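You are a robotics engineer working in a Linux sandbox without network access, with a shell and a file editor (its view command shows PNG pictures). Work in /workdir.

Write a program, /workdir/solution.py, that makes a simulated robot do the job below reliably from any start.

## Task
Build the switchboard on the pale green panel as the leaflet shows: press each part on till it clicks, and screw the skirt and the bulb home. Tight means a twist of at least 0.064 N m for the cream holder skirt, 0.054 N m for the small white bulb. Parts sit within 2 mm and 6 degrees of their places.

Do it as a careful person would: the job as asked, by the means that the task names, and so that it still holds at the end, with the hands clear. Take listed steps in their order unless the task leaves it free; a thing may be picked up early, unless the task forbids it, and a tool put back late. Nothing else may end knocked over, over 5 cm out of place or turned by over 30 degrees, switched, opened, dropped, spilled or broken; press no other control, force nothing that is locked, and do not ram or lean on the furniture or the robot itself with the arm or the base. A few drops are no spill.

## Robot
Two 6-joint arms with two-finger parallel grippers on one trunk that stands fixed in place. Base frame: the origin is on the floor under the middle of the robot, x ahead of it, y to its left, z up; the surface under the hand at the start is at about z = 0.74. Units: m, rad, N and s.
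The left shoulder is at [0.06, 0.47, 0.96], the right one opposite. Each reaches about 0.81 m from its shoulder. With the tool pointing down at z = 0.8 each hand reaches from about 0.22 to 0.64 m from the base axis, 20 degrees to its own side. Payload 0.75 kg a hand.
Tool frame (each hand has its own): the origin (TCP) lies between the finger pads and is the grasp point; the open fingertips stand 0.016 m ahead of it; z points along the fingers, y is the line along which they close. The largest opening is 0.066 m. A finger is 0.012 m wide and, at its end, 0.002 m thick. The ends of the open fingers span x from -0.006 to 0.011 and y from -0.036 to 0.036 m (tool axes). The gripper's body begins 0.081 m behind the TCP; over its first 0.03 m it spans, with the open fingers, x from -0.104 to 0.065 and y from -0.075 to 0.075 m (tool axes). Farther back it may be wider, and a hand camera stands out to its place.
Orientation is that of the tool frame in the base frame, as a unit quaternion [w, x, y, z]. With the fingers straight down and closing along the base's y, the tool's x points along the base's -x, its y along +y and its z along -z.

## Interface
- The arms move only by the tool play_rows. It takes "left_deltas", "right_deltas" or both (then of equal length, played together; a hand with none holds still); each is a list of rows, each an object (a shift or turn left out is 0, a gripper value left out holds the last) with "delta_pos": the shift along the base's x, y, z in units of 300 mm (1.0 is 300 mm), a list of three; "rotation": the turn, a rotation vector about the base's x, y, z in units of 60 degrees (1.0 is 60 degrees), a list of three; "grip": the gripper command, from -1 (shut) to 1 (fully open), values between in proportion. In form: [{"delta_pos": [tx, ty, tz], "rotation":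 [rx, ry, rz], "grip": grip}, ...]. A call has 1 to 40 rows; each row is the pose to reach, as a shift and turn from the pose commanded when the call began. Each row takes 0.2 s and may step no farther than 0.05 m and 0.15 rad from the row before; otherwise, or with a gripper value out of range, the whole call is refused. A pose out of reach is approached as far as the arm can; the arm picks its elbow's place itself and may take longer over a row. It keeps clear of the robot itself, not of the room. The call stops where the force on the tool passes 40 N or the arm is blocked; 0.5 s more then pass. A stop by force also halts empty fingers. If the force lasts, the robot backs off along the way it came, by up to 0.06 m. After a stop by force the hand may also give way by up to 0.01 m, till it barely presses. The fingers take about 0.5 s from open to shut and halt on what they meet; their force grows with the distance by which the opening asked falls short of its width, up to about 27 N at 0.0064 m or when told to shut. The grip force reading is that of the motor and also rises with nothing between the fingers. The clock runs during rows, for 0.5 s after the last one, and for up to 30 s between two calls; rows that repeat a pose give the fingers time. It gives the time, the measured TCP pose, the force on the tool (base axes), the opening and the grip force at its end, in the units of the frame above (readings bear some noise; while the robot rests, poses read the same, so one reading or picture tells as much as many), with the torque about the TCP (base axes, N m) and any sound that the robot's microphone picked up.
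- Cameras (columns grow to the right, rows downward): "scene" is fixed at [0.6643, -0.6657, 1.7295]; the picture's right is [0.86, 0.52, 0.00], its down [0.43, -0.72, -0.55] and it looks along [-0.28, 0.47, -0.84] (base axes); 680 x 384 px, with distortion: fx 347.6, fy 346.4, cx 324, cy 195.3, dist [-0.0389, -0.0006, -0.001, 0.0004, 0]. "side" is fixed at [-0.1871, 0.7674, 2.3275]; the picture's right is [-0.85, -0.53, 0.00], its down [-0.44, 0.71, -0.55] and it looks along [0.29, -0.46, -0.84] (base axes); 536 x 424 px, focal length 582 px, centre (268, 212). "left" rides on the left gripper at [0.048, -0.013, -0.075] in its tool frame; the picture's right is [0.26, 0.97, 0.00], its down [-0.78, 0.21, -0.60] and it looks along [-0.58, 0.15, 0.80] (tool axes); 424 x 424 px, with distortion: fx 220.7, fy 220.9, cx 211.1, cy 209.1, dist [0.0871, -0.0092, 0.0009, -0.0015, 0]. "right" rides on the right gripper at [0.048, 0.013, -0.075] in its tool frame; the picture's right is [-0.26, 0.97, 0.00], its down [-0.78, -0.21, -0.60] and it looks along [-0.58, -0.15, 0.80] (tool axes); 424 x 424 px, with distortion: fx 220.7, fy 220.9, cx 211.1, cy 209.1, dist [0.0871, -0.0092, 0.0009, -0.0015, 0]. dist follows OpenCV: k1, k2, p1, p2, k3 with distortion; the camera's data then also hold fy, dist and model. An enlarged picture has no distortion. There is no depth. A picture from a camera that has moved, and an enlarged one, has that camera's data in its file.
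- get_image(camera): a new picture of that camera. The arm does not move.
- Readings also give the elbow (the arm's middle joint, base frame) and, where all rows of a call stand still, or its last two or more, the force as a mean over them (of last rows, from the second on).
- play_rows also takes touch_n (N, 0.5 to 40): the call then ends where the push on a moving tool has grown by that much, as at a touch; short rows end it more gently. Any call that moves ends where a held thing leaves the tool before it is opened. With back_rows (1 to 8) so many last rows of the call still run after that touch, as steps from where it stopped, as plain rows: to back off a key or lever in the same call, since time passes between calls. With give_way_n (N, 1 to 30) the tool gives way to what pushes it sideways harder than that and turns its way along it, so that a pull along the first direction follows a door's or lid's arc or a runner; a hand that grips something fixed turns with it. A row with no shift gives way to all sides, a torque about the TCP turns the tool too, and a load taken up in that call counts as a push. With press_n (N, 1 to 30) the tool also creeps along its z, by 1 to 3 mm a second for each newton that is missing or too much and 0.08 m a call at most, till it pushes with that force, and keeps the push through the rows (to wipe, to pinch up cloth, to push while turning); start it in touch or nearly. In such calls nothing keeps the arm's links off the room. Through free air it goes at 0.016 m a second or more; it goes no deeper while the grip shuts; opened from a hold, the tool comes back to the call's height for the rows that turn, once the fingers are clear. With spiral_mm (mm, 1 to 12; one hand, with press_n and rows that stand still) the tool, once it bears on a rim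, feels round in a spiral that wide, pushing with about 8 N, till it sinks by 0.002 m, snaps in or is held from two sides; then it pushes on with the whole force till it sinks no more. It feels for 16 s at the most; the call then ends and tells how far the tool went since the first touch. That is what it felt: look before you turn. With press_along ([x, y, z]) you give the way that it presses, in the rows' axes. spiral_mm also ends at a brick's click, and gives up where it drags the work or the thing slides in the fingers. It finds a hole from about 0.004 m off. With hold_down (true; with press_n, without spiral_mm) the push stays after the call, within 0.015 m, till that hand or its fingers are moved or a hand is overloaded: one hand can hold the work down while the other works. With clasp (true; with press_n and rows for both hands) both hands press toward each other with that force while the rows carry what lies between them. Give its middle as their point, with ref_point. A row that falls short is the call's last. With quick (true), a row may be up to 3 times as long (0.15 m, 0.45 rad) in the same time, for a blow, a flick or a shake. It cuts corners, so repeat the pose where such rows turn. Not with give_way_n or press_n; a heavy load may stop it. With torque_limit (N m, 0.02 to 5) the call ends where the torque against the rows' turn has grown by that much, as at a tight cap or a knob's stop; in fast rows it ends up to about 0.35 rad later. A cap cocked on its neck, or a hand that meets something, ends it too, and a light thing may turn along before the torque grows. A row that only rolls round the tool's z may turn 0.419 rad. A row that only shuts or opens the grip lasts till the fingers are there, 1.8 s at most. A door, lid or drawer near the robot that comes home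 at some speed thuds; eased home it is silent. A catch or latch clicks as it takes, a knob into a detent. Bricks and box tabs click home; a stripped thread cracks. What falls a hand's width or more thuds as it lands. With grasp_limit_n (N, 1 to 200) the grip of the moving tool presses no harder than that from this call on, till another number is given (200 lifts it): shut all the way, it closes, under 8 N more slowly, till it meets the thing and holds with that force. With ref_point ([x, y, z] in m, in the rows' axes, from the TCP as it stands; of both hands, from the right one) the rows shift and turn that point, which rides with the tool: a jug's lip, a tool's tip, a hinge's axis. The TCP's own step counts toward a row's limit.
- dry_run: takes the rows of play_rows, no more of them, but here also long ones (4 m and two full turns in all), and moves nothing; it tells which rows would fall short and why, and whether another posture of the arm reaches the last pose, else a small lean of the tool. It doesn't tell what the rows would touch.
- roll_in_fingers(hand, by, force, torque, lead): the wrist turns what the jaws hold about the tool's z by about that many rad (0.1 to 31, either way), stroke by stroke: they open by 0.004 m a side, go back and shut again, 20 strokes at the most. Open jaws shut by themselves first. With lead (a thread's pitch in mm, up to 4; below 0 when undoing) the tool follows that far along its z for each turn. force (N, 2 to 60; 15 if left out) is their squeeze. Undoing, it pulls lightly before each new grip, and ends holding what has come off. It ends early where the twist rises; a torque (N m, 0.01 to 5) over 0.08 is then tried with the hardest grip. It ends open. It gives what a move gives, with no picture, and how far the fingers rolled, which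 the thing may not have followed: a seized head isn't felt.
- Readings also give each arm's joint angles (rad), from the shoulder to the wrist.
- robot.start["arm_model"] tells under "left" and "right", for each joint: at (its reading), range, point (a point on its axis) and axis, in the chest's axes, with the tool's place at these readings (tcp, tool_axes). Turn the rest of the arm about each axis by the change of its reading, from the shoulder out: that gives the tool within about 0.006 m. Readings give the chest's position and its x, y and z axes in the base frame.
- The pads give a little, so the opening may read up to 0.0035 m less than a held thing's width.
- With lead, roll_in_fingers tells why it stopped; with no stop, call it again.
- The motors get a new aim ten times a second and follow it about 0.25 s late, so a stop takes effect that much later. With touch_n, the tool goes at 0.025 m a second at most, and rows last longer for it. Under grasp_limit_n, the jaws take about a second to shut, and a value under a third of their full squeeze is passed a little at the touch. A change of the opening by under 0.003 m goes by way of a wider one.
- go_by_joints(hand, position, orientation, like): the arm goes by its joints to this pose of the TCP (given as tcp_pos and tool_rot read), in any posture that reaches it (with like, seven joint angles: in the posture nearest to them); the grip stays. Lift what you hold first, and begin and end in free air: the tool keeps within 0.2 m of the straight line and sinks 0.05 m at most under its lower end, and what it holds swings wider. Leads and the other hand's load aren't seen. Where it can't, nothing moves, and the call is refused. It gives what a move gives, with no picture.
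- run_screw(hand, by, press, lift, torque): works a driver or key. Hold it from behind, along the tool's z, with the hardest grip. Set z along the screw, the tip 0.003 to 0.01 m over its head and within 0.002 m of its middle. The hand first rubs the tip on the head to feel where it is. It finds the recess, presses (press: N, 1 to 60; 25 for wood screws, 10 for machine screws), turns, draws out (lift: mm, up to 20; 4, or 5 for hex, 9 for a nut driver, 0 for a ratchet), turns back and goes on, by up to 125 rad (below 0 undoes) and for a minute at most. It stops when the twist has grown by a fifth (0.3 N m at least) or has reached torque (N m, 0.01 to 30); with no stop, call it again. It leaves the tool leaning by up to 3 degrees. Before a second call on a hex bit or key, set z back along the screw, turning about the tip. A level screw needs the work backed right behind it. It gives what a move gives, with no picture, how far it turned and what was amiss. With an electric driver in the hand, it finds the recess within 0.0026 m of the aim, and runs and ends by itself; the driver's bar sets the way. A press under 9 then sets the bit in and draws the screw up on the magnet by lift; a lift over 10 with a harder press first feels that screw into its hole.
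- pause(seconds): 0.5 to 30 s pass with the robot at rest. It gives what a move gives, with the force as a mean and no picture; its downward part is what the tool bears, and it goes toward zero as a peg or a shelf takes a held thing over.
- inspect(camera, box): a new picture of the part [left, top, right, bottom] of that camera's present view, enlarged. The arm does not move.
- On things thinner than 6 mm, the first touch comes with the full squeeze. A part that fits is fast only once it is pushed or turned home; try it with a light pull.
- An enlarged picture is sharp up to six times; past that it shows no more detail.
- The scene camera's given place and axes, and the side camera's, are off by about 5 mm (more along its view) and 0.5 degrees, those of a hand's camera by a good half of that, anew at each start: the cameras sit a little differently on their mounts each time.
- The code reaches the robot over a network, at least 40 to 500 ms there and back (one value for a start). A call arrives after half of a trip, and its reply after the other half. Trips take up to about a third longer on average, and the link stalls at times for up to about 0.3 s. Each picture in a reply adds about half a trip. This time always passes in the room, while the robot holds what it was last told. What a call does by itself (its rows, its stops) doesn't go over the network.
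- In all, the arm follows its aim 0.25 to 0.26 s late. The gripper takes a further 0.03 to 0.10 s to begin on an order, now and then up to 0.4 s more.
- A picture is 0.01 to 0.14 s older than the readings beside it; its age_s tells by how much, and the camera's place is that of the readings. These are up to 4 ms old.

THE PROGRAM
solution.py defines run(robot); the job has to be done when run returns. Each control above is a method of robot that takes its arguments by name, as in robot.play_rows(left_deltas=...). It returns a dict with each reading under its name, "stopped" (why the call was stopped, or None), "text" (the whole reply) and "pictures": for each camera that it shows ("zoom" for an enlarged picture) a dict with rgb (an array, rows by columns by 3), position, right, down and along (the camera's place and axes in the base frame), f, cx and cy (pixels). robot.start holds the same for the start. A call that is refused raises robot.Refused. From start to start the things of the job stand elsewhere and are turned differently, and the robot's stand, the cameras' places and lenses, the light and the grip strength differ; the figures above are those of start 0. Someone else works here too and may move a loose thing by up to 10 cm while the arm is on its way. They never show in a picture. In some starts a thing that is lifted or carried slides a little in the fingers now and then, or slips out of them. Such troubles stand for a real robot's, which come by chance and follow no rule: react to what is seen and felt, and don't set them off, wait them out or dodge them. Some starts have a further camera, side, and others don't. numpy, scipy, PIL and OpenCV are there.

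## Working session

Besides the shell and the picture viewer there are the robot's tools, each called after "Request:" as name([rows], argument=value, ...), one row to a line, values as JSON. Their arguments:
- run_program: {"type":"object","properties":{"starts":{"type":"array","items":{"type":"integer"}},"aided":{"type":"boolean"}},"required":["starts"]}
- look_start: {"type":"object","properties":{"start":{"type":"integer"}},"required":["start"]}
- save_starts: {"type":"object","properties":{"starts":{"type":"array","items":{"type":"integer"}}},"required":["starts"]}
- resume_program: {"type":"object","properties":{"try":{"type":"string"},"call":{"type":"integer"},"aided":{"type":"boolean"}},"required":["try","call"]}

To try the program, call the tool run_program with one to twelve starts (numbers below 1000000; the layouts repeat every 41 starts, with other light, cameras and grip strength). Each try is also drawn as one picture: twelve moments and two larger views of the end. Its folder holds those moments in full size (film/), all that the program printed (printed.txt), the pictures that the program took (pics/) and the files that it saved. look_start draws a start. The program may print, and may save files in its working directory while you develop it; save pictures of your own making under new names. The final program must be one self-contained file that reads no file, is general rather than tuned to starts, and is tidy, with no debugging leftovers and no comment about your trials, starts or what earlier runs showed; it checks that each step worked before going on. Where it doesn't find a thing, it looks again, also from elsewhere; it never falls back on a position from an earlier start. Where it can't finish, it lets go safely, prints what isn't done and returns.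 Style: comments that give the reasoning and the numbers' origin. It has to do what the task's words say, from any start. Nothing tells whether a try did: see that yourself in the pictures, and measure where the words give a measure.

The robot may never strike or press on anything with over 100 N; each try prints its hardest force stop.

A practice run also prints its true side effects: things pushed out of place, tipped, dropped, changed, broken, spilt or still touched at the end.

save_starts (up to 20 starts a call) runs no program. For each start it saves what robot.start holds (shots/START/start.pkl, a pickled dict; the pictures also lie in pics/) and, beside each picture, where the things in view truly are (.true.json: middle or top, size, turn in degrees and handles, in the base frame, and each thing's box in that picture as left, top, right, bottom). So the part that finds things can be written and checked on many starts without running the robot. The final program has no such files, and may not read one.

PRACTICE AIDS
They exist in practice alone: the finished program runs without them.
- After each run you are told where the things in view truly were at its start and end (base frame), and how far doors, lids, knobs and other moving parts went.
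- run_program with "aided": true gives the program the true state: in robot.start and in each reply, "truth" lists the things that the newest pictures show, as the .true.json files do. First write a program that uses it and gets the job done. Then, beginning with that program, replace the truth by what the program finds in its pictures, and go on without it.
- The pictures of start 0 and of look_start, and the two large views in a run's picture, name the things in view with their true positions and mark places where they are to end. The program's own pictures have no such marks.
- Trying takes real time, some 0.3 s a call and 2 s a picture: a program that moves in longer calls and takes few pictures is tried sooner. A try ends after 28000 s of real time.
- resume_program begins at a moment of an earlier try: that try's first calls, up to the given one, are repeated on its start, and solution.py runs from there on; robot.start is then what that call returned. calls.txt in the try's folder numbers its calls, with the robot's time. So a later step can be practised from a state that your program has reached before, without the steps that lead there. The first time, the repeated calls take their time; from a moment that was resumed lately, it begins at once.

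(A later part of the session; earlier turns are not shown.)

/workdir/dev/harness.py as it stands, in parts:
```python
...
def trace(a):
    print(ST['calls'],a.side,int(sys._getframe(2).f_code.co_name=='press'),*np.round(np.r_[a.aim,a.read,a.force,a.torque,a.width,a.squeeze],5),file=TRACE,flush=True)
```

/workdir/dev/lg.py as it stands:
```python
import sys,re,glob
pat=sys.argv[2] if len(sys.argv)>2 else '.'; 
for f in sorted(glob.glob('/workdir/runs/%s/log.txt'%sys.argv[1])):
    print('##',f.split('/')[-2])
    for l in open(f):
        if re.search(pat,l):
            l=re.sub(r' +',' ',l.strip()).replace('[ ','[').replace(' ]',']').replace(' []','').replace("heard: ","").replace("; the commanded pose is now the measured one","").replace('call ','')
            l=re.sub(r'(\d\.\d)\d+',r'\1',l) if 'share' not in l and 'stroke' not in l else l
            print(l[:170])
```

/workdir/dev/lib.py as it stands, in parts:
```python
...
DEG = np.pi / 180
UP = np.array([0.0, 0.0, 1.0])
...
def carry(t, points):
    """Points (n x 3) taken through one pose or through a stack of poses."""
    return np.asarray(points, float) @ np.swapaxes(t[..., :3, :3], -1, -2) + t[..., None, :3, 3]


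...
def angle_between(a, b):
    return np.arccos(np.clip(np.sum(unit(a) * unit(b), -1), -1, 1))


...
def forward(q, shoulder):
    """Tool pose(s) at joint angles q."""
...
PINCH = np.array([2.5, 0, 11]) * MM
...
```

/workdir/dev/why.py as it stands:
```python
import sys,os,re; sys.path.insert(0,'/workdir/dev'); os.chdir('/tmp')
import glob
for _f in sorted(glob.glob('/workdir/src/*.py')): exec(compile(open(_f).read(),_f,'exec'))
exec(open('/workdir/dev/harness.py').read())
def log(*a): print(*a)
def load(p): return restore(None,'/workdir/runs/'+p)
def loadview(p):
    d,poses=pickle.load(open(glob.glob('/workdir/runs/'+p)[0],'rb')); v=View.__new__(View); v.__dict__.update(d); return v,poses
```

```bash
cd /workdir && cat > /tmp/t5.py <<'E'
exec(open('/workdir/dev/why.py').read())
run,a,b=sys.argv[1],int(sys.argv[2]),int(sys.argv[3])
d=np.loadtxt('/workdir/runs/'+run+'/trace.txt'); d=d[(d[:,0]>=a)&(d[:,0]<=b)]
sh=np.array([.06,.47*d[0,1],.96]); R=forward(d[:,9:15],sh); A=forward(d[:,3:9],sh); P=carry(R,PINCH[None])[:,0]; PA=carry(A,PINCH[None])[:,0]
np.set_printoptions(precision=1)
for k in range(len(d)): print(int(d[k,0]),(P[k]-P[0])*1e3,'e',np.round((d[k,9:15]-d[k,3:9])/DEG,2).tolist(),'F',d[k,15:18],'T',d[k,18:21].tolist(),'w %.1f %.0f'%(d[k,21]*1e3,d[k,22]),'lean %.1f'%(angle_between(R[k,:3,2],-UP)/DEG))
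E
python3 /tmp/t5.py 022_start13 381 391;python3 /tmp/t5.py 022_start13 413 422; python3 /tmp/t5.py 022_start3 382 389; python3 /tmp/t5.py 022_start3 408 414
```

```text
381 [0. 0. 0.] e [-0.15, 1.93, 0.32, 0.04, -0.03, 0.15] F [ 2.7 -0.3 -1.9] T [-0.23, 0.37, 0.01] w 54.5 0 lean 2.0
383 [-0.4  0.6  0.4] e [-0.05, 1.81, 0.46, 0.01, -0.17, 0.14] F [2.2 1.3 0.1] T [-0.06, 0.23, 0.01] w 43.6 10 lean 1.9
384 [0.3 0.5 0.4] e [0.19, 0.62, 0.07, -0.01, 0.48, -0.55] F [0.5 1.7 6.5] T [-0.26, 0.34, 0.08] w 43.7 9 lean 1.8
385 [0.7 0.3 0.4] e [0.12, 2.41, -0.08, 0.08, 0.41, -0.5] F [11.8  8.1 -2.8] T [-0.17, 0.0, 0.09] w 43.7 9 lean 1.7
386 [ 0.5 -0.2  0.1] e [0.11, 2.28, 0.07, -0.0, 0.15, -0.3] F [-3.1 -1.1 -7. ] T [0.23, -0.33, 0.0] w 43.7 10 lean 1.6
387 [ 0.3 -0.6 -0. ] e [0.08, 2.22, 0.18, -0.01, 0.13, -0.61] F [16.2  9.2 -3.2] T [-0.35, 0.41, 0.06] w 43.7 10 lean 1.6
388 [ 0.  -1.1  0.1] e [0.06, 2.22, 0.16, -0.07, 0.29, -0.33] F [14.2  8.4 -2.6] T [-0.3, 0.4, 0.11] w 43.7 10 lean 1.7
389 [ 0.1 -1.3 -0.2] e [0.01, 2.28, 0.08, 0.0, 0.38, -0.69] F [ 7.5  4.5 -2.2] T [0.1, -0.28, 0.07] w 43.7 10 lean 1.8
390 [ 0.3 -1.1 -0.4] e [-0.05, 2.38, -0.09, 0.11, 0.52, -0.64] F [ 7.8  4.9 -1.7] T [0.07, -0.22, 0.08] w 43.6 9 lean 1.9
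391 [ 0.  -1.  -0.2] e [-0.03, 2.32, -0.02, 0.12, 0.5, -0.36] F [2.8 1.3 0.8] T [-0.25, 0.27, 0.05] w 54.5 0 lean 1.9
413 [0. 0. 0.] e [0.1, 0.52, 0.31, -0.1, 0.39, 0.14] F [-11.   -5.1   3.8] T [-0.27, 0.28, -0.03] w 55.1 0 lean 2.2
414 [1.1 0.4 0.6] e [0.13, 1.41, 0.81, -0.04, -0.37, -0.01] F [-6.9 -3.2 -2.6] T [0.15, -0.13, -0.05] w 55.1 0 lean 1.9
415 [1.1 1.3 0.9] e [0.16, 1.43, 0.69, 0.09, -0.31, -0.03] F [7.5 4.9 0. ] T [-0.18, 0.46, -0.01] w 43.6 10 lean 1.9
416 [1.3 0.6 0.8] e [0.14, 0.71, -0.06, 0.23, 0.47, -0.54] F [2.2 3.4 6.1] T [-0.28, 0.43, 0.11] w 43.6 10 lean 2.1
417 [1.6 0.5 0.6] e [0.17, 2.43, -0.02, 0.04, 0.3, -0.48] F [13.6  9.  -2.7] T [-0.26, 0.44, 0.03] w 43.6 10 lean 1.9
418 [1.3 0.  0.8] e [0.14, 2.28, 0.19, 0.04, 0.21, -0.1] F [15.3  8.8 -2.9] T [-0.12, 0.48, 0.03] w 43.6 10 lean 1.8
419 [ 1.2 -0.2  0.5] e [0.09, 2.33, 0.14, 0.13, 0.29, -0.69] F [13.4  8.2 -2.9] T [-0.25, 0.38, 0.11] w 43.6 10 lean 2.0
420 [ 1.2 -0.4  0.4] e [0.05, 2.3, 0.2, 0.18, 0.26, -0.41] F [10.6  7.2 -3.1] T [-0.07, 0.27, 0.03] w 43.6 11 lean 2.0
421 [ 1.5 -0.6  0.2] e [0.07, 2.26, 0.29, 0.03, 0.1, -0.1] F [14.9  8.4 -2.6] T [-0.1, 0.46, 0.0] w 43.6 10 lean 1.8
422 [ 1.4 -0.4  0.3] e [0.09, 2.25, 0.29, 0.04, 0.11, 0.08] F [2.5 2.2 1. ] T [-0.23, 0.25, 0.03] w 54.6 0 lean 1.8
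383 [0. 0. 0.] e [-0.2, 1.45, 0.91, 0.04, -0.61, -0.32] F [-6.3 -4.4 -3.2] T [0.1, -0.34, 0.06] w 54.7 0 lean 3.4
384 [-0.2  1.   0.6] e [-0.02, 1.45, 0.79, -0.15, -0.49, -0.05] F [1.1 1.2 0.8] T [-0.11, 0.02, 0.05] w 44.2 9 lean 3.6
385 [-0.2  1.5  0.3] e [0.1, 0.22, 0.34, 0.17, 0.1, -0.2] F [-6.9 -3.4  4.8] T [-0.11, 0.35, -0.02] w 44.2 9 lean 3.5
386 [0.2 2.  0.2] e [0.09, 0.26, 0.59, 0.07, -0.03, -0.46] F [-13.6  -8.5   2.8] T [0.09, -0.07, 0.04] w 44.2 9 lean 3.6
387 [0.6 2.5 0.2] e [0.08, 0.37, 0.35, 0.12, 0.06, -0.44] F [-8.4 -5.4  2.6] T [-0.07, 0.32, -0.01] w 44.2 9 lean 3.6
388 [0.6 2.5 0.1] e [0.16, 0.27, 0.55, 0.01, -0.25, -0.51] F [-6.2 -3.9  1.3] T [-0.08, 0.19, 0.04] w 44.2 9 lean 3.7
389 [ 0.1  2.  -0.3] e [0.16, 0.28, 0.6, -0.04, -0.2, 0.1] F [-11.2  -7.4   2.1] T [0.29, -0.22, 0.02] w 55.3 0 lean 3.7
408 [0. 0. 0.] e [-0.1, 0.63, -0.5, 0.02, 0.49, 0.06] F [4.4 1.3 5.9] T [-0.12, 0.34, -0.13] w 55.1 0 lean 3.8
409 [-0.9 -0.2 -3.2] e [0.15, 0.4, -0.03, -0.01, -0.04, 0.02] F [2.8 2.1 5.4] T [-0.13, 0.39, -0.11] w 55.1 0 lean 3.6
410 [-1.2 -0.8 -4.1] e [0.16, 0.53, -0.08, -0.13, 0.11, 0.09] F [-2.3 -2.   5. ] T [0.06, 0.04, -0.06] w 43.7 8 lean 3.6
411 [-1.4 -0.4 -4.1] e [0.03, 0.26, 0.02, -0.03, 0.33, -0.6] F [5.4 2.5 8.5] T [-0.47, 0.41, 0.01] w 43.7 8 lean 3.7
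412 [-0.8 -0.1 -4. ] e [-0.06, 0.2, 0.41, -0.01, 0.0, -0.45] F [-10.5  -7.8   5.6] T [-0.27, 0.23, 0.02] w 43.7 8 lean 3.8
413 [-1.1 -0.1 -4.5] e [-0.01, 0.18, 0.53, -0.14, -0.19, -0.47] F [-12.6  -8.1   3.6] T [0.12, -0.38, 0.09] w 43.7 8 lean 3.9
414 [-1.4 -0.4 -5.6] e [-0.01, 0.39, 0.37, -0.15, 0.03, -0.06] F [-9.6 -7.5  2.3] T [0.29, -0.21, 0.02] w 54.8 0 lean 3.8
```

```bash
cd /workdir && python3 dev/lg.py 021_start3 'stroke|MEND|^ *on \[|=====|pop' | sed -n '/skirt/,$p' | sed 's/secure>//; s/screw_home>//' | cut -c1-110 | head -16; for r in 016_start0 017_start0 019_start0 020_start0; do ls -d runs/$r 2>/dev/null; done; grep -l "stroke" runs/0[12]*/log.txt | tr '\n' ' '; python3 dev/lg.py '022_start8' 'stroke|MEND|^ *on \[|=====|pop' | sed -n '/skirt/,$p' | sed 's/secure>//; s/screw_home>//' | cut -c1-130 | head -24
```

```text
===== ('skirt', 'holder')
!! 782 fetch>set_on>slide_in>steer ['pop']
in0 [-0.7 -0.6 6.1] [-0.0 0.5 -0.0] [2.4 1.2 5.1] 43.4 ['pop']
on [-0.6 -0.5 5.9] [-0.0 0.4 -0.0] [-7.1 -5.2 9.3] 43.4
MEND 1 holder
strokes right cost 3.8 lean 0 angle 120
stroke h 5.6 turned 120 dz -0.7 tw -0.03>0.00 w 43.8 [-5.2 -3.4 4.2] None
stroke h 5.0 turned 120 dz -0.1 tw -0.05>-0.01 w 44.3 [-5. -3.4 3.2] None
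stroke h 4.1 turned 120 dz -1.5 tw -0.02>0.05 w 43.9 [2. 2.4 3.8] None
stroke h 3.4 turned 120 dz -0.9 tw 0.00>0.02 w 44.0 [-5.2 -3. 4.1] None
stroke h 2.4 turned 120 dz -1.1 tw -0.03>-0.07 w 44.3 [3.1 2.6 6.5] None
!! 834 stroke ['pop', 'stopped in row 16 (right hand): the torque grew by the amount asked']
stroke h 1.6 turned 42 dz -0.4 tw 0.01>-0.09 w 43.3 [5.7 4.3 1.] stopped in row 16 (right hand): the torque gr
MEND 1 holder
strokes right cost 3.8 lean 0 angle 120
!! 858 stroke ['pop']
runs/016_start0
runs/015_start0/log.txt runs/016_start0/log.txt runs/021_start3/log.txt runs/022_start13/log.txt runs/022_start17/log.txt runs/022_start2/log.txt runs/022_start25/log.txt runs/022_start3/log.txt runs/022_start36/log.txt runs/022_start8/log.txt ===== ('skirt', 'holder')
on [0.8 0.0 5.6] [0.0 0.3 0.0] [5.1 2.2 11.5] 43.5
strokes right cost 4.4 lean 23 angle 120
stroke h 6.0 turned 120 dz -1.0 w 43.8 sq 7.4 [-17.8 -18.3 4.9] tw 3 -5 -7 -10 1 -2 8 0 -6
stroke h 4.4 turned 120 dz -1.2 w 43.6 sq 9.4 [-18.1 -16.8 4.2] tw -7 -5 -3 1 -9 -4 -3 0 6
stroke h 3.6 turned 120 dz -1.1 w 43.4 sq 8.7 [-16.1 -17.3 3.8] tw 3 -11 -9 -9 -4 -7 3 3 5
stroke h 2.6 turned 120 dz -1.2 w 44.2 sq 8.5 [-17.1 -15.9 3.4] tw 12 -6 -12 -8 -7 -8 5 -2 0
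stroke h 1.9 turned 120 dz -0.9 w 44.4 sq 8.0 [-17.3 -16.6 3.3] tw -3 -8 0 -5 -6 -8 -4 -2 -5 -5 -4 -4 -8 -7 -6 1 2 -4 5 -4 0 2 -7 
stroke h 1.3 turned 105 dz -1.2 w 43.4 sq 8.2 [-17.2 -17.7 4.4] tw 0 -2 -7 -2 -2 -4 -11 -2 3 -5 -1 -4 1 -1 -3 0 -5 5 -1 6 0 13
stroke h 0.2 turned 25 dz -0.5 w 44.0 sq 10.5 [19.7 11. -4.7] tw -4 3 8 5 6 17
stroke h 0.3 turned 5 dz -0.6 w 44.4 sq 9.5 [19.4 10.9 -3.2] tw -2 21
===== ('bulb', 'holder')
!! 933 fetch>set_on>steer ['pop']
on [0.0 -0.0 10.1] [-0.0 0.2 -0.0] [-6.6 -5.3 6.1] 42.8 ['pop']
MEND 1 holder
strokes right cost 4.5 lean 30 angle 120
!! 956 stroke ['pop']
stroke h 10.0 turned 15 dz 0.8 w 43.5 sq 8.5 [19. 9.3 -2.7] tw 2 -14
MEND 1 holder
MEND 1 holder
MEND 1 brown base
MEND 1 brown carrier
!! 1020 mend>press_again>press ['pop', 'stopped in row 1 (right hand): the force on the tool passed its limit at 40 N (the reading
MEND 2 white base
```

```bash
cd /workdir && for s in 3 13; do python3 dev/lg.py 022_start$s '.' | sed -n "/'bulb'/,\$p" | sed 's/secure>//; s/screw_home>//' | cut -c1-130 | head -40 | grep -v "_see \|_see$"; done
```

```text
===== ('bulb', 'holder')
plan right total 0.0 pinch [0. 0. 50.5] lean 0 in part 0 w 45
134_lying share 0.93 [-0.12 -0.24 0.17]
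at [-0.1 -0.2 -0.0] [-3. 0.2 3.8]
135_held share 0.85 w 42.1 [1. 0.44 -0.13] [0.61 -2.15 0.09]
wide 0.6 -> 0.6
136_held share 0.63 w 42.1 [0.59 -0.18 -0.02] [0.88 2.05 0.05]
137_panel share 0.58 [0.02 -0.7 -0.65] [0.26 -0.23 0.13]
near [0.7 0.4 28.3] [0.2 -0.1 -0.0] [18.3 12.4 -2.8] 42.1
138_held share 0.66 w 42.1 [1.37 -0.01 0.07] [-0.1 5.39 0.09]
139_panel share 0.57 [0.27 -0.81 -0.67] [0.28 -0.27 0.12]
step [0.3 -0.7 25.5] [0.6 3.1 -0.2] [17.2 11.1 -3.] 42.1
step [-0.5 -0.3 21.8] [0.3 2.6 -0.1] [18.1 10.3 -2.7] 42.1
mouth [0.4 -0.4 21.1] [0.3 1.1 -0.0] [10.5 6.8 1.] 42.1
!! 617 fetch>set_on>slide_in>steer ['pop']
in0 [-0.5 -0.2 16.4] [0.2 0.9 0.1] [7.1 3.3 6.2] 42.1 ['pop']
in0 [-0.1 -0.2 14.7] [0.1 0.7 0.1] [3.1 1.1 6.3] 42.1
in0 [-0.2 -0.7 14.2] [0.1 0.6 0.1] [4. 2. 8.8] 42.1
in1 [-0.6 -0.7 12.8] [0.0 0.8 0.1] [0.4 -1.4 9.9] 42.1
in1 [-1.5 -0.9 10.3] [0.1 0.9 0.0] [2.4 1.4 9.6] 41.9
on [-0.5 0.2 9.8] [0.3 0.4 -0.0] [3. 1.2 10.7] 42.2
MEND 1 holder
140_panel share 0.50 [0.55 1.02 -1.27] [0.74 -0.1 -0.1]
141_seated share 0.00 [0. 0. 0.] [0. 0. 0.]
TROUBLE the holder is not to be seen in its seat mend>press_again>see_seated
142_again share 0.56 [0.85 0.13 -1.04]
MEND 1 holder
145_panel share 0.49 [0.1 1.2 -1.16] [0.8 -0.03 0.08]
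146_seated share 0.00 [0. 0. 0.] [0. 0. 0.]
TROUBLE the holder is not to be seen in its seat mend>press_again>see_seated
147_again share 0.56 [0.34 0.14 -0.98]
leaflet 0.9 [255.5 -89.2 -18.5]
150_survey breaker 0 q0.4 (510 168); regulator 14 q0.6 (613 -345); outlet base 0 q0.5 (334 -482); cover 9 q0.5 (302 -233); switch 
leaflet 0.9 [255.5 -89.3 -18.3]
===== ('bulb', 'holder')
plan right total 8.2 pinch [0. 0. 50.5] lean 4 in part 82 w 45
143_lying share 0.84 [0.21 0.05 -0.06]
at [0.4 0.1 -0.2] [-7. 2.6 -0.3]
144_held share 0.77 w 43.4 [-0.5 0.04 0.74] [-0.01 -0.16 0.01]
place: direct inf via 0.0 + 8.2 [0.4 -0.4 0.7] up 0.2
145_held share 0.73 w 43.4 [0.01 -0.03 0.01] [-0.05 0.17 -0.]
down [-0.1 0.3 -0.7] [0.8 -0.2 8.1]
plan right total 2.2 pinch [0. 0. 50.5] lean 56 in part 23 w 45
148_lying share 0.71 [0.17 0.86 -0.56]
at [0.4 -0.1 -0.7] [-3.4 1.9 5.9]
149_held share 0.65 w 42.3 [-2.2 -0.26 1.51] [-0.42 2.49 -0.05]
150_held share 0.69 w 42.3 [0.15 0.07 -0.45] [0.04 -0.79 -0.]
151_panel share 0.54 [0.96 0.65 -0.72] [0.05 -0.16 -0.14]
near [-0.1 -0.7 27.5] [-0.0 -0.4 0.2] [1. 0.8 5.4] 42.3
152_held share 0.77 w 42.3 [-0.26 -0.05 0.04] [-0.1 -0.71 0.02]
153_panel share 0.51 [0.74 0.56 -0.89] [0.13 -0.1 -0.1]
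step [-0.6 -0.6 24.3] [0.1 -1.0 0.2] [1.2 0.5 5.6] 42.3
step [0.4 0.0 22.5] [0.0 -0.6 0.1] [4. 0.6 5.] 42.3
mouth [0.4 0.0 22.5] [0.0 -0.6 0.1] [4. 0.6 5.] 42.3
in0 [-0.0 0.6 20.2] [0.0 -0.5 0.1] [2.5 1.7 5.7] 42.3
in0 [0.7 -0.7 17.7] [0.1 -0.4 -0.3] [1.1 1.7 5.8] 42.3
in0 [-0.3 0.0 15.9] [0.0 -0.5 -0.0] [1.3 1.6 5.3] 42.3
in0 [-0.5 0.9 13.6] [0.0 -0.5 -0.0] [1.8 2.2 5.9] 42.3
in0 [-0.4 1.1 11.4] [0.2 -0.5 0.0] [0. 1.3 4.9] 42.3
!! 687 fetch>set_on>steer ['pop']
on [0.8 1.1 10.4] [0.1 -0.1 0.0] [2.2 2.2 8.2] 42.3 ['pop']
MEND 1 holder
154_panel share 0.47 [1.57 1.04 0.8] [0.19 -0.3 -0.37]
155_seated share 0.47 [-0.25 -0.02 4.42] [-0.02 0.61 -0.01]
at [-0.2 0.1 -1.7] [-20.1 -2.5 5.6]
!! 698 mend>press_again>press ['snap']
```

```bash
cd /workdir && python3 dev/lg.py 022_start21 '.' | sed -n "/'brown base'/,\$p" | sed 's/secure>//' | cut -c1-130 | grep -v "_see$" | head -75
```

```text
===== ('brown base', 'brown base')
012_see brown carrier 0 q0.7 (549 228)
014_see brown base 90 q0.2 (658 187)
leaflet 0.5 [263.2 -141.6 -21.7]
016_survey holder 160 q0.2 (780 -412); cover 16 q0.5 (460 -547); regulator 0 q0.5 (410 -377); breaker 0 q0.5 (502 77); outlet base
017_see brown carrier 57 q0.2 (663 185)
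leaflet 0.5 [263.7 -95.6 -19.8]
019_survey cover 0 q0.2 (761 -414); regulator 0 q0.6 (410 -377); holder 0 q0.7 (555 -313); cover 16 q0.7 (460 -547); outlet base 0
020_see brown base 90 q0.3 (657 187)
plan left total 16.9 pinch [-0. -6.0 11.7] lean 38 in part 52 w 54
022_lying share 0.41 [-0.35 0.52 0.43]
at [-0.6 0.4 0.1] [-12. 5.6 6.3]
023_held share 0.54 w 53.0 [1.15 -0.13 2.58] [-0.28 5.4 0.16]
place: direct inf via 4.1 + 9.1 [0.4 0.0 0.7] up 1.0
024_held share 0.64 w 53.0 [-0.71 -0.15 1.58] [-0.41 0.18 0.41]
down [3.3 -3.1 11.9] [-8.3 18.6 23.2]
025_see brown base 180 q0.7 (387 69)
plan right total 19.0 pinch [0. 0. 6.5] lean 52 in part 128 w 54
027_lying share 0.82 [0.98 0.27 0.3]
at [0.0 -0.6 -1.6] [-3.4 -11. 0.]
028_held share 0.86 w 53.0 [-0.69 0.89 1.16] [0.26 3.16 0.19]
place: direct inf via 0.9 + 14.4 [0.4 -0.4 0.7] up 0.0
029_held share 0.80 w 53.0 [0.18 0.02 -0.01] [0.12 0.75 0.03]
down [-0.2 -0.7 0.3] [-13.5 -4.9 9.3]
030_see brown base 88 q0.7 (488 -434)
plan right total 10.5 pinch [0. 0. 17.] lean 43 in part 45 w 54
032_lying share 0.47 [0.02 -0.4 -0.37]
at [-0.2 -0.6 0.4] [-11.6 -4.1 6.4]
033_held share 0.58 w 53.2 [1.12 0.8 0.62] [-0.17 0.81 0.31]
place: direct 7.7 via 1.0 + 7.4 [0.4 -0.3 0.7] up 1.0
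034_held share 0.57 w 53.2 [0.19 0.07 -0.42] [-0.83 0.96 -0.23]
035_panel share 0.69 [0.26 1.18 -0.16] [0.67 -0.23 -0.16]
near [0.8 -0.2 12.9] [-0.0 -0.0 0.1] [5.5 1.8 4.8] 53.2
036_held share 0.54 w 53.2 [0.32 0.14 -0.43] [-0.96 0. -0.48]
037_panel share 0.71 [0.11 0.94 0.13] [0.47 -0.17 -0.22]
step [0.2 0.4 10.8] [-0.1 0.5 0.3] [10.5 3.9 0.] 53.2
step [-0.0 0.3 7.4] [-0.1 0.3 -0.0] [5.8 2. 5.2] 53.2
mouth [-0.0 0.3 7.4] [-0.1 0.3 -0.0] [5.8 2. 5.2] 53.2
in0 [-1.0 -0.0 4.3] [-0.2 0.3 0.2] [-9.2 -4.2 6.7] 53.2
in0 [-0.7 0.5 4.1] [-0.0 0.5 -0.1] [-16.2 -7. 9.6] 53.2
in1 [0.1 1.4 4.1] [0.3 0.3 -0.2] [-8.9 -5.5 10.9] 53.2
in2 [0.7 1.8 4.1] [0.3 0.2 -0.2] [-7.3 -4.2 11.] 53.2
F4 [0.2 -0.2 -0.3] [-0.4 0.3 -0.2] [-3.4 -0.4 9.6]
F8 [-0.4 -1.9 -1.4] [-1.4 -0.4 0.5] [8. 5.2 13.2]
F12 [-1.7 -4.1 -4.0] [-2.9 -1.4 1.7] [12.6 7.4 17.7]
relaxed [-0.6 -3.4 0.4] [-2.6 -0.8 1.1] [2.1 0. -0.3] 53.2
038_panel share 0.65 [0.08 0.61 0.24] [-0.08 -0.27 0.27]
039_seated share 0.47 [-0. 0.57 -1.75] [3.43 0.23 -0.03]
tips [1.1 0.3 2.2] [4.9 1.8 5.2]
F4 [0.2 0.0 -0.8] [-0.2 -0.2 0.1] [14.8 7.7 9.]
F8 [-0.2 -0.3 -1.0] [-1.2 -1.2 1.1] [17.8 11.5 12.2]
F12 [-1.0 -1.1 -0.7] [-2.5 -2.2 2.2] [-0.7 6.3 14.6]
F16 [-1.2 -1.3 -0.9] [-3.1 -2.8 2.9] [0.3 7.2 19.9]
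040_panel share 0.55 [0.06 -0.53 -0.26] [0.12 -0.06 -0.09]
041_seated share 0.47 [-0.39 -0.47 -1.65] [-0.49 -0.28 0.06]
at [-0.6 -0.5 -0.6] [-8.7 -7.8 3.8]
F4 [0.0 -0.0 -0.2] [0. 0.1 -0.] [15.7 11.8 10.9]
F8 [0.0 -0.0 -0.2] [0.2 0.2 -0.0] [-7.1 -8.3 10.7]
F12 [-0.0 -0.1 -0.3] [0.5 0.4 -0.2] [-3.9 -5. 14.1]
F16 [-0.2 -0.2 -0.3] [0.5 0.5 -0.2] [-1. -4.3 15.3]
F20 [-0.3 -0.3 -0.4] [0.9 0.9 -0.4] [10.1 5.4 19.]
F24 [-0.3 -0.4 -0.7] [1.2 1.2 -0.7] [3.6 -1.3 21.3]
TROUBLE the brown base does not click press_again
wide 0.3 -> 0.4
042_held share 0.38 w 26.0 [0.42 1.1 0.59] [0.46 -1.88 -0.88]
place: direct 0.4 via 0.1 + 7.4 [0.4 -0.3 0.7] up 1.0
wide 0.3 -> 0.3
043_held share 0.39 w 26.0 [0.04 0.18 0.] [-0.27 0.06 -0.47]
044_panel share 0.55 [-0.21 -0.31 -0.42] [0.07 -0. -0.15]
near [0.6 0.6 15.5] [-0.0 -0.4 -0.0] [6.3 4.3 5.5] 26.0
wide 0.3 -> 0.3
045_held share 0.38 w 26.0 [0.01 -0. 0.03] [-0.12 -0.06 -0.02]
046_panel share 0.55 [-0.43 -0.12 -0.45] [0.02 -0.08 -0.15]
step [-0.5 -0.6 9.0] [-0.1 -0.0 0.1] [-8.6 -6.6 3.6] 26.0
step [-0.3 -0.5 6.9] [-0.0 -0.0 -0.2] [-16.1 -12.1 2.7] 26.0
```

```bash
cd /workdir && cat dev/ov2.py; python3 dev/ov2.py 380 4 022_start21:014_see,020_see,022_lying,025_see,030_see,036_held,039_seated,042_held
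```

```text
import sys; sys.path.insert(0,'/workdir/dev')
from util import *
S=int(sys.argv[1]); n=int(sys.argv[2]); ims=[]
for a in sys.argv[3:]:
    d,pat=a.split(':')
    for p in pat.split(','):
        for f in sorted(glob.glob('/workdir/runs/%s/ov_%s*.jpg'%(d,p))):
            im=cv2.resize(cv2.imread(f)[...,::-1],(S,S),interpolation=cv2.INTER_AREA).copy(); cv2.putText(im,d.split('start')[-1]+' '+f.split('ov_')[-1][:-4],(3,14),0,.45,(255,255,0),1,cv2.LINE_AA); ims.append(im)
save('a.png',grid(ims,min(n,len(ims)))); print(len(ims))
8
```

View /workdir/view/a.png

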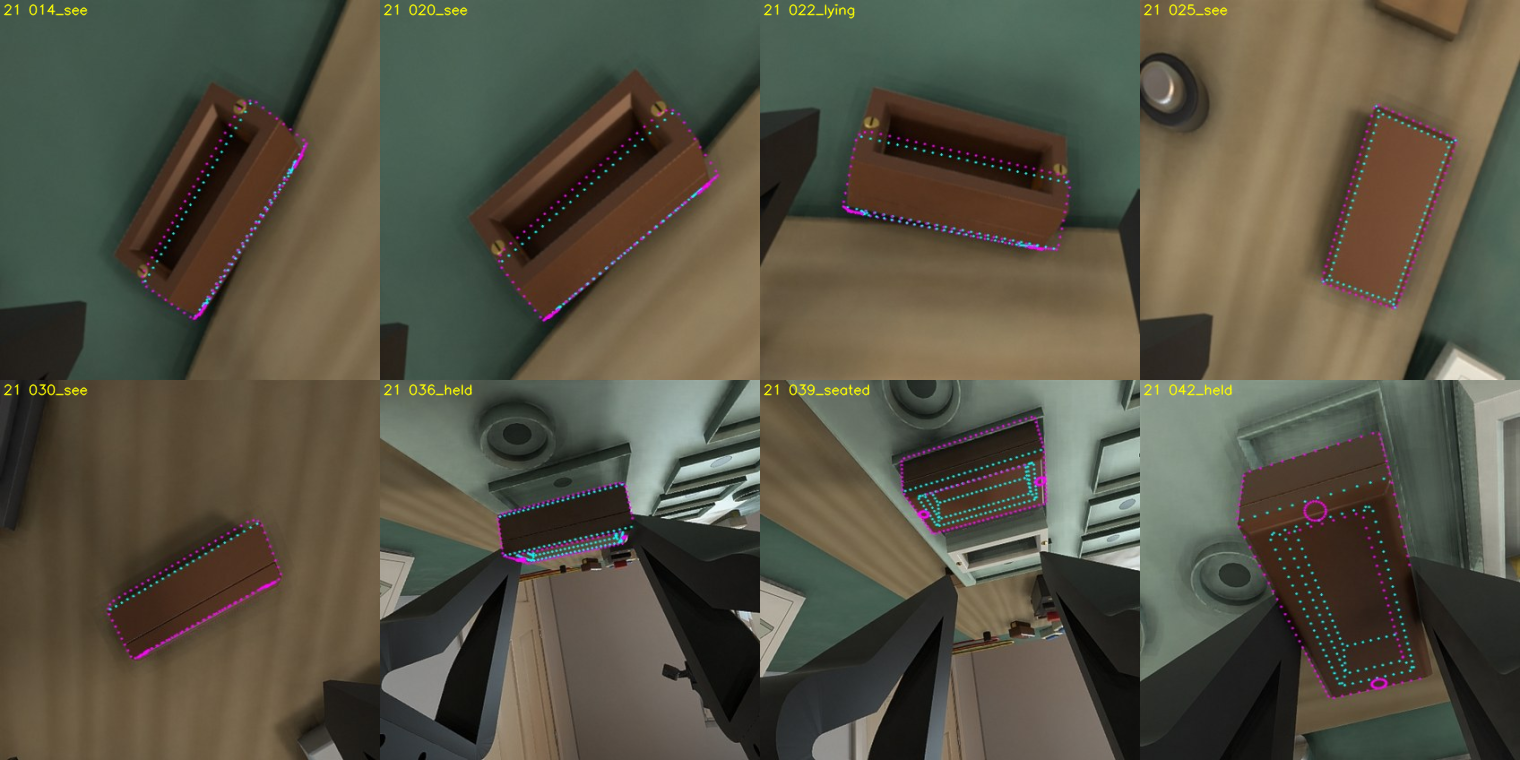

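```bash
cd /workdir
python3 dev/lg.py 022_start2 '.' | sed -n "/'white carrier'/,/'brown carrier'/p" | sed 's/secure>//' | cut -c1-120 | grep -v "_see$" | grep -v "^step\|_panel" | head -64
```

```text
===== ('white carrier', 'white base')
031_see white carrier 18 q0.8 (560 307)
plan left total 8.4 pinch [0. 0. 15.5] lean 10 in part 8 w 23
033_lying share 0.83 [0.44 -0.14 -0.02]
at [0.4 0.5 1.1] [-0.2 0.3 4.6]
034_held share 0.80 w 21.7 [0.1 0.86 -0.07] [0.06 0.67 -0.01]
place: direct inf via 0.0 + 8.3 [0.3 0.0 0.7] up 1.0
035_held share 0.80 w 21.7 [-0.01 0.01 0.05] [-0.2 -0.09 -0.07]
down [-0.0 -0.6 0.0] [1. -3.3 9.]
036_see white carrier 0 q0.8 (328 57)
plan right total 2.3 pinch [0. 0. 22.] lean 22 in part 23 w 23
038_lying share 0.84 [-0.48 -0.09 -0.51]
at [-0.0 -0.1 -0.4] [-5.6 -13.4 4.2]
039_held share 0.78 w 21.8 [2.02 0.29 0.68] [0.54 -0.99 0.19]
wide 0.5 -> 0.6
040_held share 0.62 w 21.8 [0.1 0.05 0.44] [-0.19 1.82 0.13]
near [-0.5 0.7 19.1] [-0.1 -0.0 -0.0] [-16.1 -16.4 2.6] 21.8
042_held share 0.60 w 21.8 [0.06 0.06 -0.05] [-0.19 -0.11 -0.15]
mouth [0.1 0.3 13.0] [0.0 0.2 0.3] [-10.6 -12.1 2.5] 21.8
in0 [0.6 0.5 9.4] [-0.0 0.2 0.3] [1.6 3.1 3.4] 21.8
in0 [0.9 -0. 8.2] [0.1 0.1 -0.0] [-14.3 -15.3 3.9] 21.8
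F4 [0.1 -0.3 -0.5] [0.0 0.2 -0.3] [-10.4 -13.9 5.9]
F8 [0.2 -0.3 -0.7] [0.4 0.7 -0.4] [0.7 -1.4 9.5]
F12 [0.3 0.1 -1.0] [0.9 0.9 -0.6] [12.4 8.5 13.2]
F16 [0.8 -0.4 -1.6] [1.6 1.2 -1.0] [8.3 0.2 13.8]
F20 [0.8 -0.5 -1.8] [2.0 1.5 -1.3] [22.3 13.8 18.1]
!! 236 fetch>press_on>press ['pop', 'stopped in row 1 (right hand): the force on the tool passed its limit at 40 N (the 
relaxed [0.9 0.0 6.6] [-2.4 -1.8 -1.8] [-6.1 -5.7 -0.6] 21.8
045_seated share 0.63 [0.02 -0.46 5.92] [0.42 3.34 -1.47]
tips [0.6 0.3 1.6] [-1.9 -1. 5.]
!! 247 push_home>press ['snap']
F4 [-2.5 1.2 -0.7] [0.4 0.8 -0.3] [-7.6 -7.6 6.9]
MEND 1 white base
047_seated share 0.52 [-0.02 0.11 0.37] [0.37 0.03 0.09]
at [-0.8 -0.2 1.3] [-13.9 -14.2 3.9]
F4 [-0.0 0.0 0.0] [0.1 0.3 -0.0] [-11.9 -14.6 6.8]
F8 [-0.0 0.0 -0.0] [0.2 0.3 -0.1] [1. -1.2 9.3]
F12 [-0.1 0.0 -0.1] [0.9 0.8 -0.7] [14.7 10.6 13.6]
F16 [-0.4 0.0 -0.2] [1.3 1.2 -0.7] [21. 16.2 15.7]
MEND 1 white carrier
049_seated share 0.71 [-0.22 -0.01 6.97] [-0.33 1.99 -1.4]
at [-0.8 0.0 -0.3] [7.1 8. -2.3]
F4 [0.1 0.0 -0.4] [0.3 0.1 -0.4] [5.7 3.6 8.5]
F8 [0.2 -0.0 -0.8] [0.5 0.4 -0.5] [-2.3 -5.5 10.4]
F12 [0.3 -0.2 -1.0] [1.2 0.8 -0.9] [12.9 8.3 13.4]
F16 [0.2 -0.4 -1.2] [1.7 1.2 -1.4] [2.8 -4.7 11.]
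MEND 1 white base
051_seated share 0.58 [-0.13 0.14 0.74] [-0.12 -0.3 0.1]
at [-0.5 0.1 -0.7] [-14.4 -15.2 4.3]
F4 [0.1 -0.0 -0.2] [0.0 0.1 0.1] [-6.1 -5.1 8.8]
F8 [0.1 -0.0 -0.3] [0.3 0.3 -0.0] [13.2 12.7 10.5]
F12 [-0.1 -0.0 -0.3] [0.9 0.9 -0.3] [8.7 3.7 12.1]
F16 [-0.4 -0.1 -0.6] [1.7 1.4 -0.8] [15.4 9.5 15.]
F20 [-0.4 -0.4 -0.6] [1.9 1.6 -1.1] [18.1 12.3 17.5]
!! 291 mend>press_again>press ['pop', 'stopped in row 1 (right hand): the force on the tool passed its limit at 40 N (th
!! 292 mend>press_again>press>relax ['snap']
MEND 1 white carrier
053_seated share 0.63 [-0.08 -0.18 6.31] [0.68 2.87 -1.51]
at [0.2 -0.1 1.2] [10.1 10.3 -0.6]
F4 [0.1 -0.0 -0.1] [0.4 0.4 -0.4] [-7.4 -9.7 7.2]
F8 [0.0 -0.2 -0.4] [0.7 0.7 -0.7] [0.2 -3.7 10.3]
F12 [0.4 -0.4 -0.9] [1.1 1.0 -1.0] [16.5 12.2 14.1]
F16 [0.5 -0.5 -1.1] [1.6 1.4 -1.2] [21.7 15.4 16.5]
F20 [0.4 -0.6 -1.4] [2.3 1.9 -1.7] [21.6 13.4 20.]
```

```bash
cd /workdir && python3 dev/lg.py 022_start8 '.' | sed -n "/'white carrier'/,/'brown carrier'/p" | sed 's/secure>//' | cut -c1-120 | grep -v "_see$" | grep -v "^step\|_panel" | head -52;  python3 dev/lg.py 022_start36 '_see |plan|=====' | sed -n "/'brown base'/,/'white carrier'/p" | cut -c1-150
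```

```text
===== ('white carrier', 'white base')
022_see white carrier 180 q0.8 (345 440)
plan left total 21.1 pinch [0. 0. 15.5] lean 45 in part 135 w 44
024_lying share 0.79 [0.47 0.12 -0.8]
at [-0.1 -0.3 0.5] [-6.2 0.6 6.2]
025_held share 0.76 w 42.8 [-0.15 -0.61 1.08] [-0.31 0.26 -0.06]
place: direct inf via 2.0 + 14.8 [0.4 0.3 0.7] up 0.0
026_held share 0.78 w 42.8 [0.13 0.07 -0.06] [0.2 -0.06 -0.07]
down [-1.0 0.7 0.1] [-15. 5.2 10.5]
027_see white carrier 90 q0.8 (408 295)
plan left total 8.7 pinch [0. 0. 22.] lean 53 in part 38 w 44
029_lying share 0.84 [-0.09 -0.28 -0.12]
at [0.0 -0.8 -0.4] [-5.4 6.3 5.7]
030_held share 0.60 w 42.8 [-0.13 -0.53 0.68] [-0.39 -0.27 -0.51]
031_held share 0.66 w 42.8 [-0.16 -0.71 0.04] [-0.38 0.07 -0.14]
near [0.4 0.4 18.0] [0.3 0.1 -0.2] [13.3 -7.2 -3.2] 42.8
033_held share 0.70 w 42.8 [-0.03 -0.15 0.03] [0.08 -0.13 0.07]
mouth [-0.2 0.2 12.7] [0.0 0.7 -0.2] [3.2 -2. -1.2] 42.8
in0 [-0.9 1.0 9.6] [0.4 0.4 -0.3] [4.1 -1.7 3.6] 42.8
in0 [-0.3 0.7 8.3] [0.0 0.4 0.1] [11. -4.8 5.7] 42.8
F4 [0.6 -0.1 -2.2] [0.3 -0.5 -0.1] [21.2 -14.4 3.8]
F8 [0.1 -0.1 -3.0] [1.1 -1.4 -0.7] [3.1 -6.4 9.1]
F12 [-0.3 -0.2 -3.6] [2.2 -2.5 -1.4] [13.6 -14.5 11.]
F16 [-0.1 1.5 -5.0] [3.2 -3.2 -1.9] [27.3 -26. 14.1]
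!! 197 fetch>press_on>press>relax ['pop']
relaxed [9.0 -16.8 28.8] [-0.1 -4.4 -0.0] [2.6 0. -8.1] 42.8 ['pop']
036_seated share 0.31 [-0.38 -0.17 2.52] [3.16 -0.35 -1.04]
tips [4.1 -3.3 22.9] [3.7 -2.7 5.8]
F4 [1.4 2.1 0.0] [0.6 -0.3 0.1] [-14.8 10.1 -0.9]
F8 [2.1 3.9 -1.1] [1.3 -0.7 -0.3] [5.6 -5.1 1.6]
F12 [-1.5 9.3 -9.7] [3.0 -0.4 -1.1] [4.5 -3.9 1.6]
F16 [-6.4 15.5 -23.6] [4.3 -0.0 -1.7] [3.6 -2.2 5.]
TROUBLE out of reach press_again>come_over>travel
037_again share 0.53 [1.54 0.28 -0.08]
041_seated share 0.28 [-0.18 -0.15 1.91] [1.62 0.72 0.46]
tips [-0.1 0.6 -4.8] [-16.2 14.9 7.]
F4 [-0.4 -0. -2.0] [0.1 0.4 0.1] [-4.6 3.9 10.7]
F8 [-0.3 0.3 -2.5] [0.0 0.5 0.4] [8.6 -6.1 17.3]
F12 [-0.0 0.8 -2.8] [-0.0 0.7 0.5] [14.2 -12. 18.9]
F16 [-0.7 1.6 -3.0] [-0.0 0.7 0.6] [22.7 -19.3 20.7]
F20 [-1.2 1.9 -3.3] [-0.2 0.9 0.8] [16. -12.9 23.7]
!! 237 push_home>press ['stopped in row 1 (left hand): the force on the tool passed its limit at 40 N (the readings are 
043_seated share 0.17 [0.1 -0.45 3.71] [0.89 -1.55 -0.62]
TROUBLE the white carrier is not to be seen in its seat press_again>see_seated
044_again share 0.48 [-0.76 -0.22 -0.08]
045_see white carrier 18 q0.2 (550 36)
048_seated share 0.21 [0.15 -0.38 5.05] [1.93 -1.25 -1.77]
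TROUBLE the white carrier is not to be seen in its seat push_home>see_seated
049_again share 0.48 [-0.03 0.16 -0.2]
050_see white carrier 80 q0.2 (544 36)
052_see white carrier 112 q0.3 (547 35)
plan right total 27.6 ROUGH inf pinch [0.0 -0.0 14.2] lean 38 in part 84 w 44
===== ('brown base', 'brown base')
012_see brown base 0 q0.8 (294 547)
plan left total 1.1 pinch [0. 0. 17.] lean 7 in part 8 w 27
===== ('white carrier', 'white base')
===== ('brown carrier', 'brown base')
051_see
053_see brown carrier 64 q0.6 (624 412); lamp body 0 q0.5 (567 486)
055_see
057_see brown carrier 64 q0.6 (624 412); lamp body 0 q0.4 (567 485); lens 0 q0.7 (524 510)
059_see
061_see brown carrier 64 q0.6 (624 412); lamp body 0 q0.5 (567 486); lens 0 q0.7 (524 510)
063_see brown carrier 64 q0.8 (623 412)
plan left total 16.2 pinch [0. 0. 15.5] lean 19 in part 82 w 44
068_see brown carrier 53 q0.4 (553 406)
plan left total 3.0 pinch [0. 0. 22.] lean 38 in part 15 w 44
081_see bulb 0 q0.7 (599 43)
088_see bulb 0 q0.6 (599 42); brown carrier 50 q0.2 (487 97)
095_see
102_see bulb 0 q0.5 (599 42)
109_see bulb 0 q0.5 (599 43)
116_see bulb 0 q0.7 (599 44)
123_see
128_see
131_see
133_see
135_see brown carrier 64 q0.4 (374 316)
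plan left total 9.9 pinch [0. 5.1 22.] lean 34 in part 30 w 44
139_see breaker 0 q0.6 (516 280); switch 0 q0.6 (337 361); brown carrier 98 q0.3 (377 317); switch 20 q0.5 (353 457); bush 0 q0.7 (449 365); bush 0 q0
141_see brown carrier 68 q0.4 (373 319)
plan left total 4.6 pinch [0. 0. 22.] lean 45 in part 23 w 44
===== ('holder', 'holder')
144_see holder 0 q0.8 (481 -170)
plan right total 0.8 pinch [0. 0. 22.5] lean 22 in part 23 w 31
===== ('skirt', 'holder')
154_see skirt 0 q0.6 (472 -279)
plan right total 1.1 pinch [0. 0. 13.7] lean 22 in part 23 w 44
===== ('bulb', 'holder')
184_see bulb 0 q0.7 (600 44)
plan left total 3.0 pinch [0. 0. 50.5] lean 37 in part 38 w 45
188_see bulb 79 q0.6 (633 20)
190_see bulb 79 q0.7 (633 21)
193_see bulb 79 q0.6 (633 20)
195_see bulb 79 q0.7 (633 20)
198_see bulb 79 q0.6 (633 20)
200_see bulb 79 q0.7 (633 20)
203_see bulb 79 q0.6 (633 20)
205_see bulb 79 q0.6 (633 20)
208_see bulb 79 q0.6 (633 20)
210_see bulb 79 q0.7 (633 20)
213_see bulb 79 q0.7 (633 20)
215_see bulb 79 q0.7 (633 20)
```

```bash
cd /workdir && for s in 3 13 17 25 36; do echo S$s; python3 dev/lg.py 022_start$s '.' | sed -n "/'white carrier'/,/'holder'/p" | grep "^F[0-9]\|^!!\|^relaxed\|^plan" | sed 's/secure>//; s/fetch>//' | cut -c1-90 | head -19 | awk '/^plan/{print $1,$2,$(NF-6),$(NF-5),$(NF-1),$NF; next}{print}' | tr '\n' '|' | cut -c1-1100; echo; done
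```

```text
S3
plan left lean 7 w 23|plan right lean 8 w 23|F4 [0.8 -1.0 -1.3] [-0. -0.1 -0.0] [-12.4 -16.6 4.2]|F8 [1.4 -1.2 -3.4] [0.2 -0.1 -0.1] [-6.5 -10.7 6.]|F12 [1.5 -1.0 -3.6] [0.2 -0.0 -0.1] [5.7 4.5 11.4]|F16 [1.3 -1.2 -4.1] [0.2 0.1 -0.2] [11.9 7.1 14.]|!! 245 press_on>press ['snap']|F20 [1.2 -1.4 -7.2] [0.4 0.2 -0.2] [1.4 -2.4 12.9]|relaxed [2.2 -0.6 1.1] [-0.2 -0.2 -0.3] [-4.4 -6. -2.8] 21.8|plan left lean 0 w 23|plan right lean 8 w 23|F4 [-0.5 -0.1 -0.6] [0. 0.1 -0.] [-4.7 -4.6 5.4]|F8 [-0.9 -0.0 -2.3] [0.1 0.2 -0.2] [5.7 3.9 8.5]|F12 [-0.6 -0.4 -3.6] [0.2 0.3 -0.4] [3.4 1.5 11.7]|F16 [-0.5 -0.6 -5.2] [0.6 0.6 -0.6] [-2.5 -3.9 12.1]|!! 296 press_on>press ['snap']|F20 [-0.6 -0.3 -8.6] [0.6 0.7 -0.5] [11.1 7.4 14.2]|relaxed [-0.6 0.1 0.3] [0.4 0.9 -0.5] [-10.9 -10.1 -3.3] 21.6|

S13
plan right lean 48 w 44|plan right lean 45 w 44|F4 [-1.7 0.2 -1.8] [-0.7 -0.6 0.6] [1.6 2.6 5.9]|F8 [-1.7 -1.0 -3.2] [-1.3 -1.2 1.2] [-4.8 1.3 11.6]|F12 [-1.4 -3.0 -5.2] [-2.2 -1.8 1.8] [6.3 6.2 16.4]|F16 [-1.7 -6.0 -9.0] [-3.5 -2.8 2.9] [8.6 12.1 15.7]|relaxed [-1.0 -7.2 -1.1] [-3.9 -2.3 2.7] [-4.5 -2.5 -0.8] 43.6|F4 [0.3 -0.3 -1.0] [-0.4 -0.4 0.3] [-1.6 -0.5 8.3]|F8 [0.4 -1.4 -1.4] [-1. -1.2 1.1] [1. 2.8 12.1]|F12 [-0.4 -3.2 -2.2] [-2.0 -2.0 2.2] [2.3 4.4 14.]|F16 [-0.6 -3.8 -2.4] [-2.6 -3.0 3.1] [14.6 12.8 20.4]|F4 [-0. -0.0 0.] [0.1 0. -0.1] [0.3 -0.2 8.6]|F8 [0.0 0.0 -0.4] [0.7 0.4 -0.4] [0.3 -1.8 10.6]|!! 246 press_again>press ['snap']|F12 [-0.6 -0.0 -0.8] [0.8 0.8 -0.5] [-1.6 -5.1 11.3]|plan left lean 1 w 23|plan right lean 0 w 23|F4 [-1.0 -0.2 -1.2] [-0.1 0.1 0.] [-7.7 -5.3 4.6]|F8 [-1.5 -0.3 -2.2] [-0.1 0.1 0.0] [-1.8 0.6 7.9]|

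S17
plan left lean 23 w 44|F4 [-0.6 -0.0 -0.9] [0.3 -0.5 -0.4] [-0.2 -1. 6.7]|F8 [-1.5 -0.1 -2.7] [0.5 -0.7 -0.7] [6.2 -9.4 7.9]|F12 [-2.2 -0.0 -3.7] [0.9 -1.0 -1.0] [7.8 -12.7 12.8]|F16 [-2.4 0.1 -4.4] [1.4 -1.4 -1.3] [-0.5 -4.3 14.9]|!! 177 press_on>press ['snap']|F20 [-2.4 1.4 -7.8] [2.1 -1.9 -1.5] [12.5 -20.1 17.5]|relaxed [-1.7 1.4 0.8] [2.4 -1.5 -1.4] [11.4 -12.6 1.5] 42.9|plan right lean 22 w 23|F4 [-0.4 0.2 -0.6] [0.2 0.1 -0.2] [4.2 4. 6.8]|F8 [-0.9 0.3 -1.8] [0.6 0.6 -0.8] [5.6 4.9 9.9]|F12 [-1.1 0.0 -3.2] [0.9 1.0 -0.9] [4.3 -1.5 11.6]|F16 [-1.1 -0.1 -4.0] [1.4 1.6 -1.4] [2.4 -4.8 13.1]|F20 [-1.4 0.0 -5.1] [1.8 2.0 -1.9] [18.1 14.3 16.6]|F24 [-1.7 -0.3 -6.1] [2.3 2.5 -2.4] [18.8 13.6 18.2]|!! 481 press_on>press>relax ['pop']|relaxed [-1.7 -0.0 2.2] [2.1 2.7 -2.4] [0.3 -1.3 0.9] 21.8 ['pop']|!! 492 push_home>steer ['snap']|F4 [0. 0. 0.] [0. 0. 0.] [-1.4 -1.8 6.7]|

S25
plan left lean 15 w 44|F4 [0.0 0.0 -0.3] [0.0 -0.1 -0.1] [-4. 1.6 6.7]|F8 [0.1 -0.2 -1.5] [0.5 -0.4 -0.5] [-12. 7.7 8.5]|F12 [-0.0 -0.1 -2.1] [0.7 -0.6 -0.8] [4.8 -7.3 13.3]|F16 [-0.0 0.2 -3.2] [0.8 -0.9 -0.7] [17.1 -18.7 14.9]|F20 [-0.2 0.8 -4.8] [1.6 -1.4 -1.1] [7.1 -12.2 15.4]|!! 186 press_on>press ['snap']|F24 [-0.2 1.3 -6.4] [2.0 -1.6 -1.3] [-3.1 -4.8 18.9]|relaxed [0.6 0.9 1.7] [1.7 -1.6 -1.3] [13.4 -11.7 1.4] 42.8|plan left lean 7 w 44|plan left lean 60 w 44|F4 [0.2 0.3 -0.5] [0.2 -0.5 -0.2] [-3.5 1.1 6.8]|F8 [0.1 0.1 -1.4] [0.8 -1.2 -0.7] [9.7 -10.1 9.3]|F12 [0.1 1.1 -2.7] [1.7 -1.7 -1.5] [-4.5 -0.9 10.5]|F16 [0.2 2.5 -4.3] [2.4 -2.1 -2.0] [10.8 -14.2 16.5]|F20 [0.0 4.4 -6.9] [3.4 -2.6 -2.2] [11. -15.5 18.]|F24 [0.3 5.3 -8.0] [4.1 -3.3 -2.8] [12.4 -18.9 26.1]|relaxed [0.8 5.1 -0.2] [4.1 -2.6 -2.4] [10.1 -7.6 -0.3] 43.1|F4 [-0.1 -0.1 -1.0] [0.2 -0.3 -0.3] [-3.6 1.6 8.6]|

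S36
plan left lean 37 w 44|plan left lean 51 w 44|plan left lean 38 w 44|plan left lean 52 w 44|F4 [-0.2 0.0 -0.7] [0.3 -0.3 -0.4] [6.3 -3.7 5.3]|F8 [-1.1 -0.0 -2.1] [0.9 -0.8 -1.] [7.7 -7.5 9.6]|F12 [-1.4 -0.2 -2.8] [1.8 -1.2 -1.4] [-3.9 -4.7 12.8]|F16 [-1.5 0.1 -3.5] [2.2 -1.6 -1.8] [3.1 -8.5 16.9]|F20 [-1.6 1.3 -5.4] [3.3 -2.3 -2.8] [7.8 -14.2 19.2]|!! 256 press_on>press ['snap']|F24 [-1.6 1.9 -6.9] [3.8 -3.0 -3.1] [13.4 -18.3 23.2]|!! 257 press_on>press>relax ['pop']|relaxed [0.7 2.1 2.3] [3.5 -3.3 -2.9] [2. -2.6 -1.3] 43.0 ['pop']|!! 265 mend>press_again>open_to ['snap']|plan left lean 19 w 44|plan left lean 38 w 44|F4 [-1.9 3.9 -6.7] [1.1 -0.2 -0.7] [4.8 -2.7 4.4]|F8 [-0.9 6.6 -12.0] [2.0 -1.0 -1.2] [7.8 -4.1 10.1]|F12 [-0.7 6.5 -12.3] [2.1 -1.3 -1.4] [2.1 -2.2 16.]|
```

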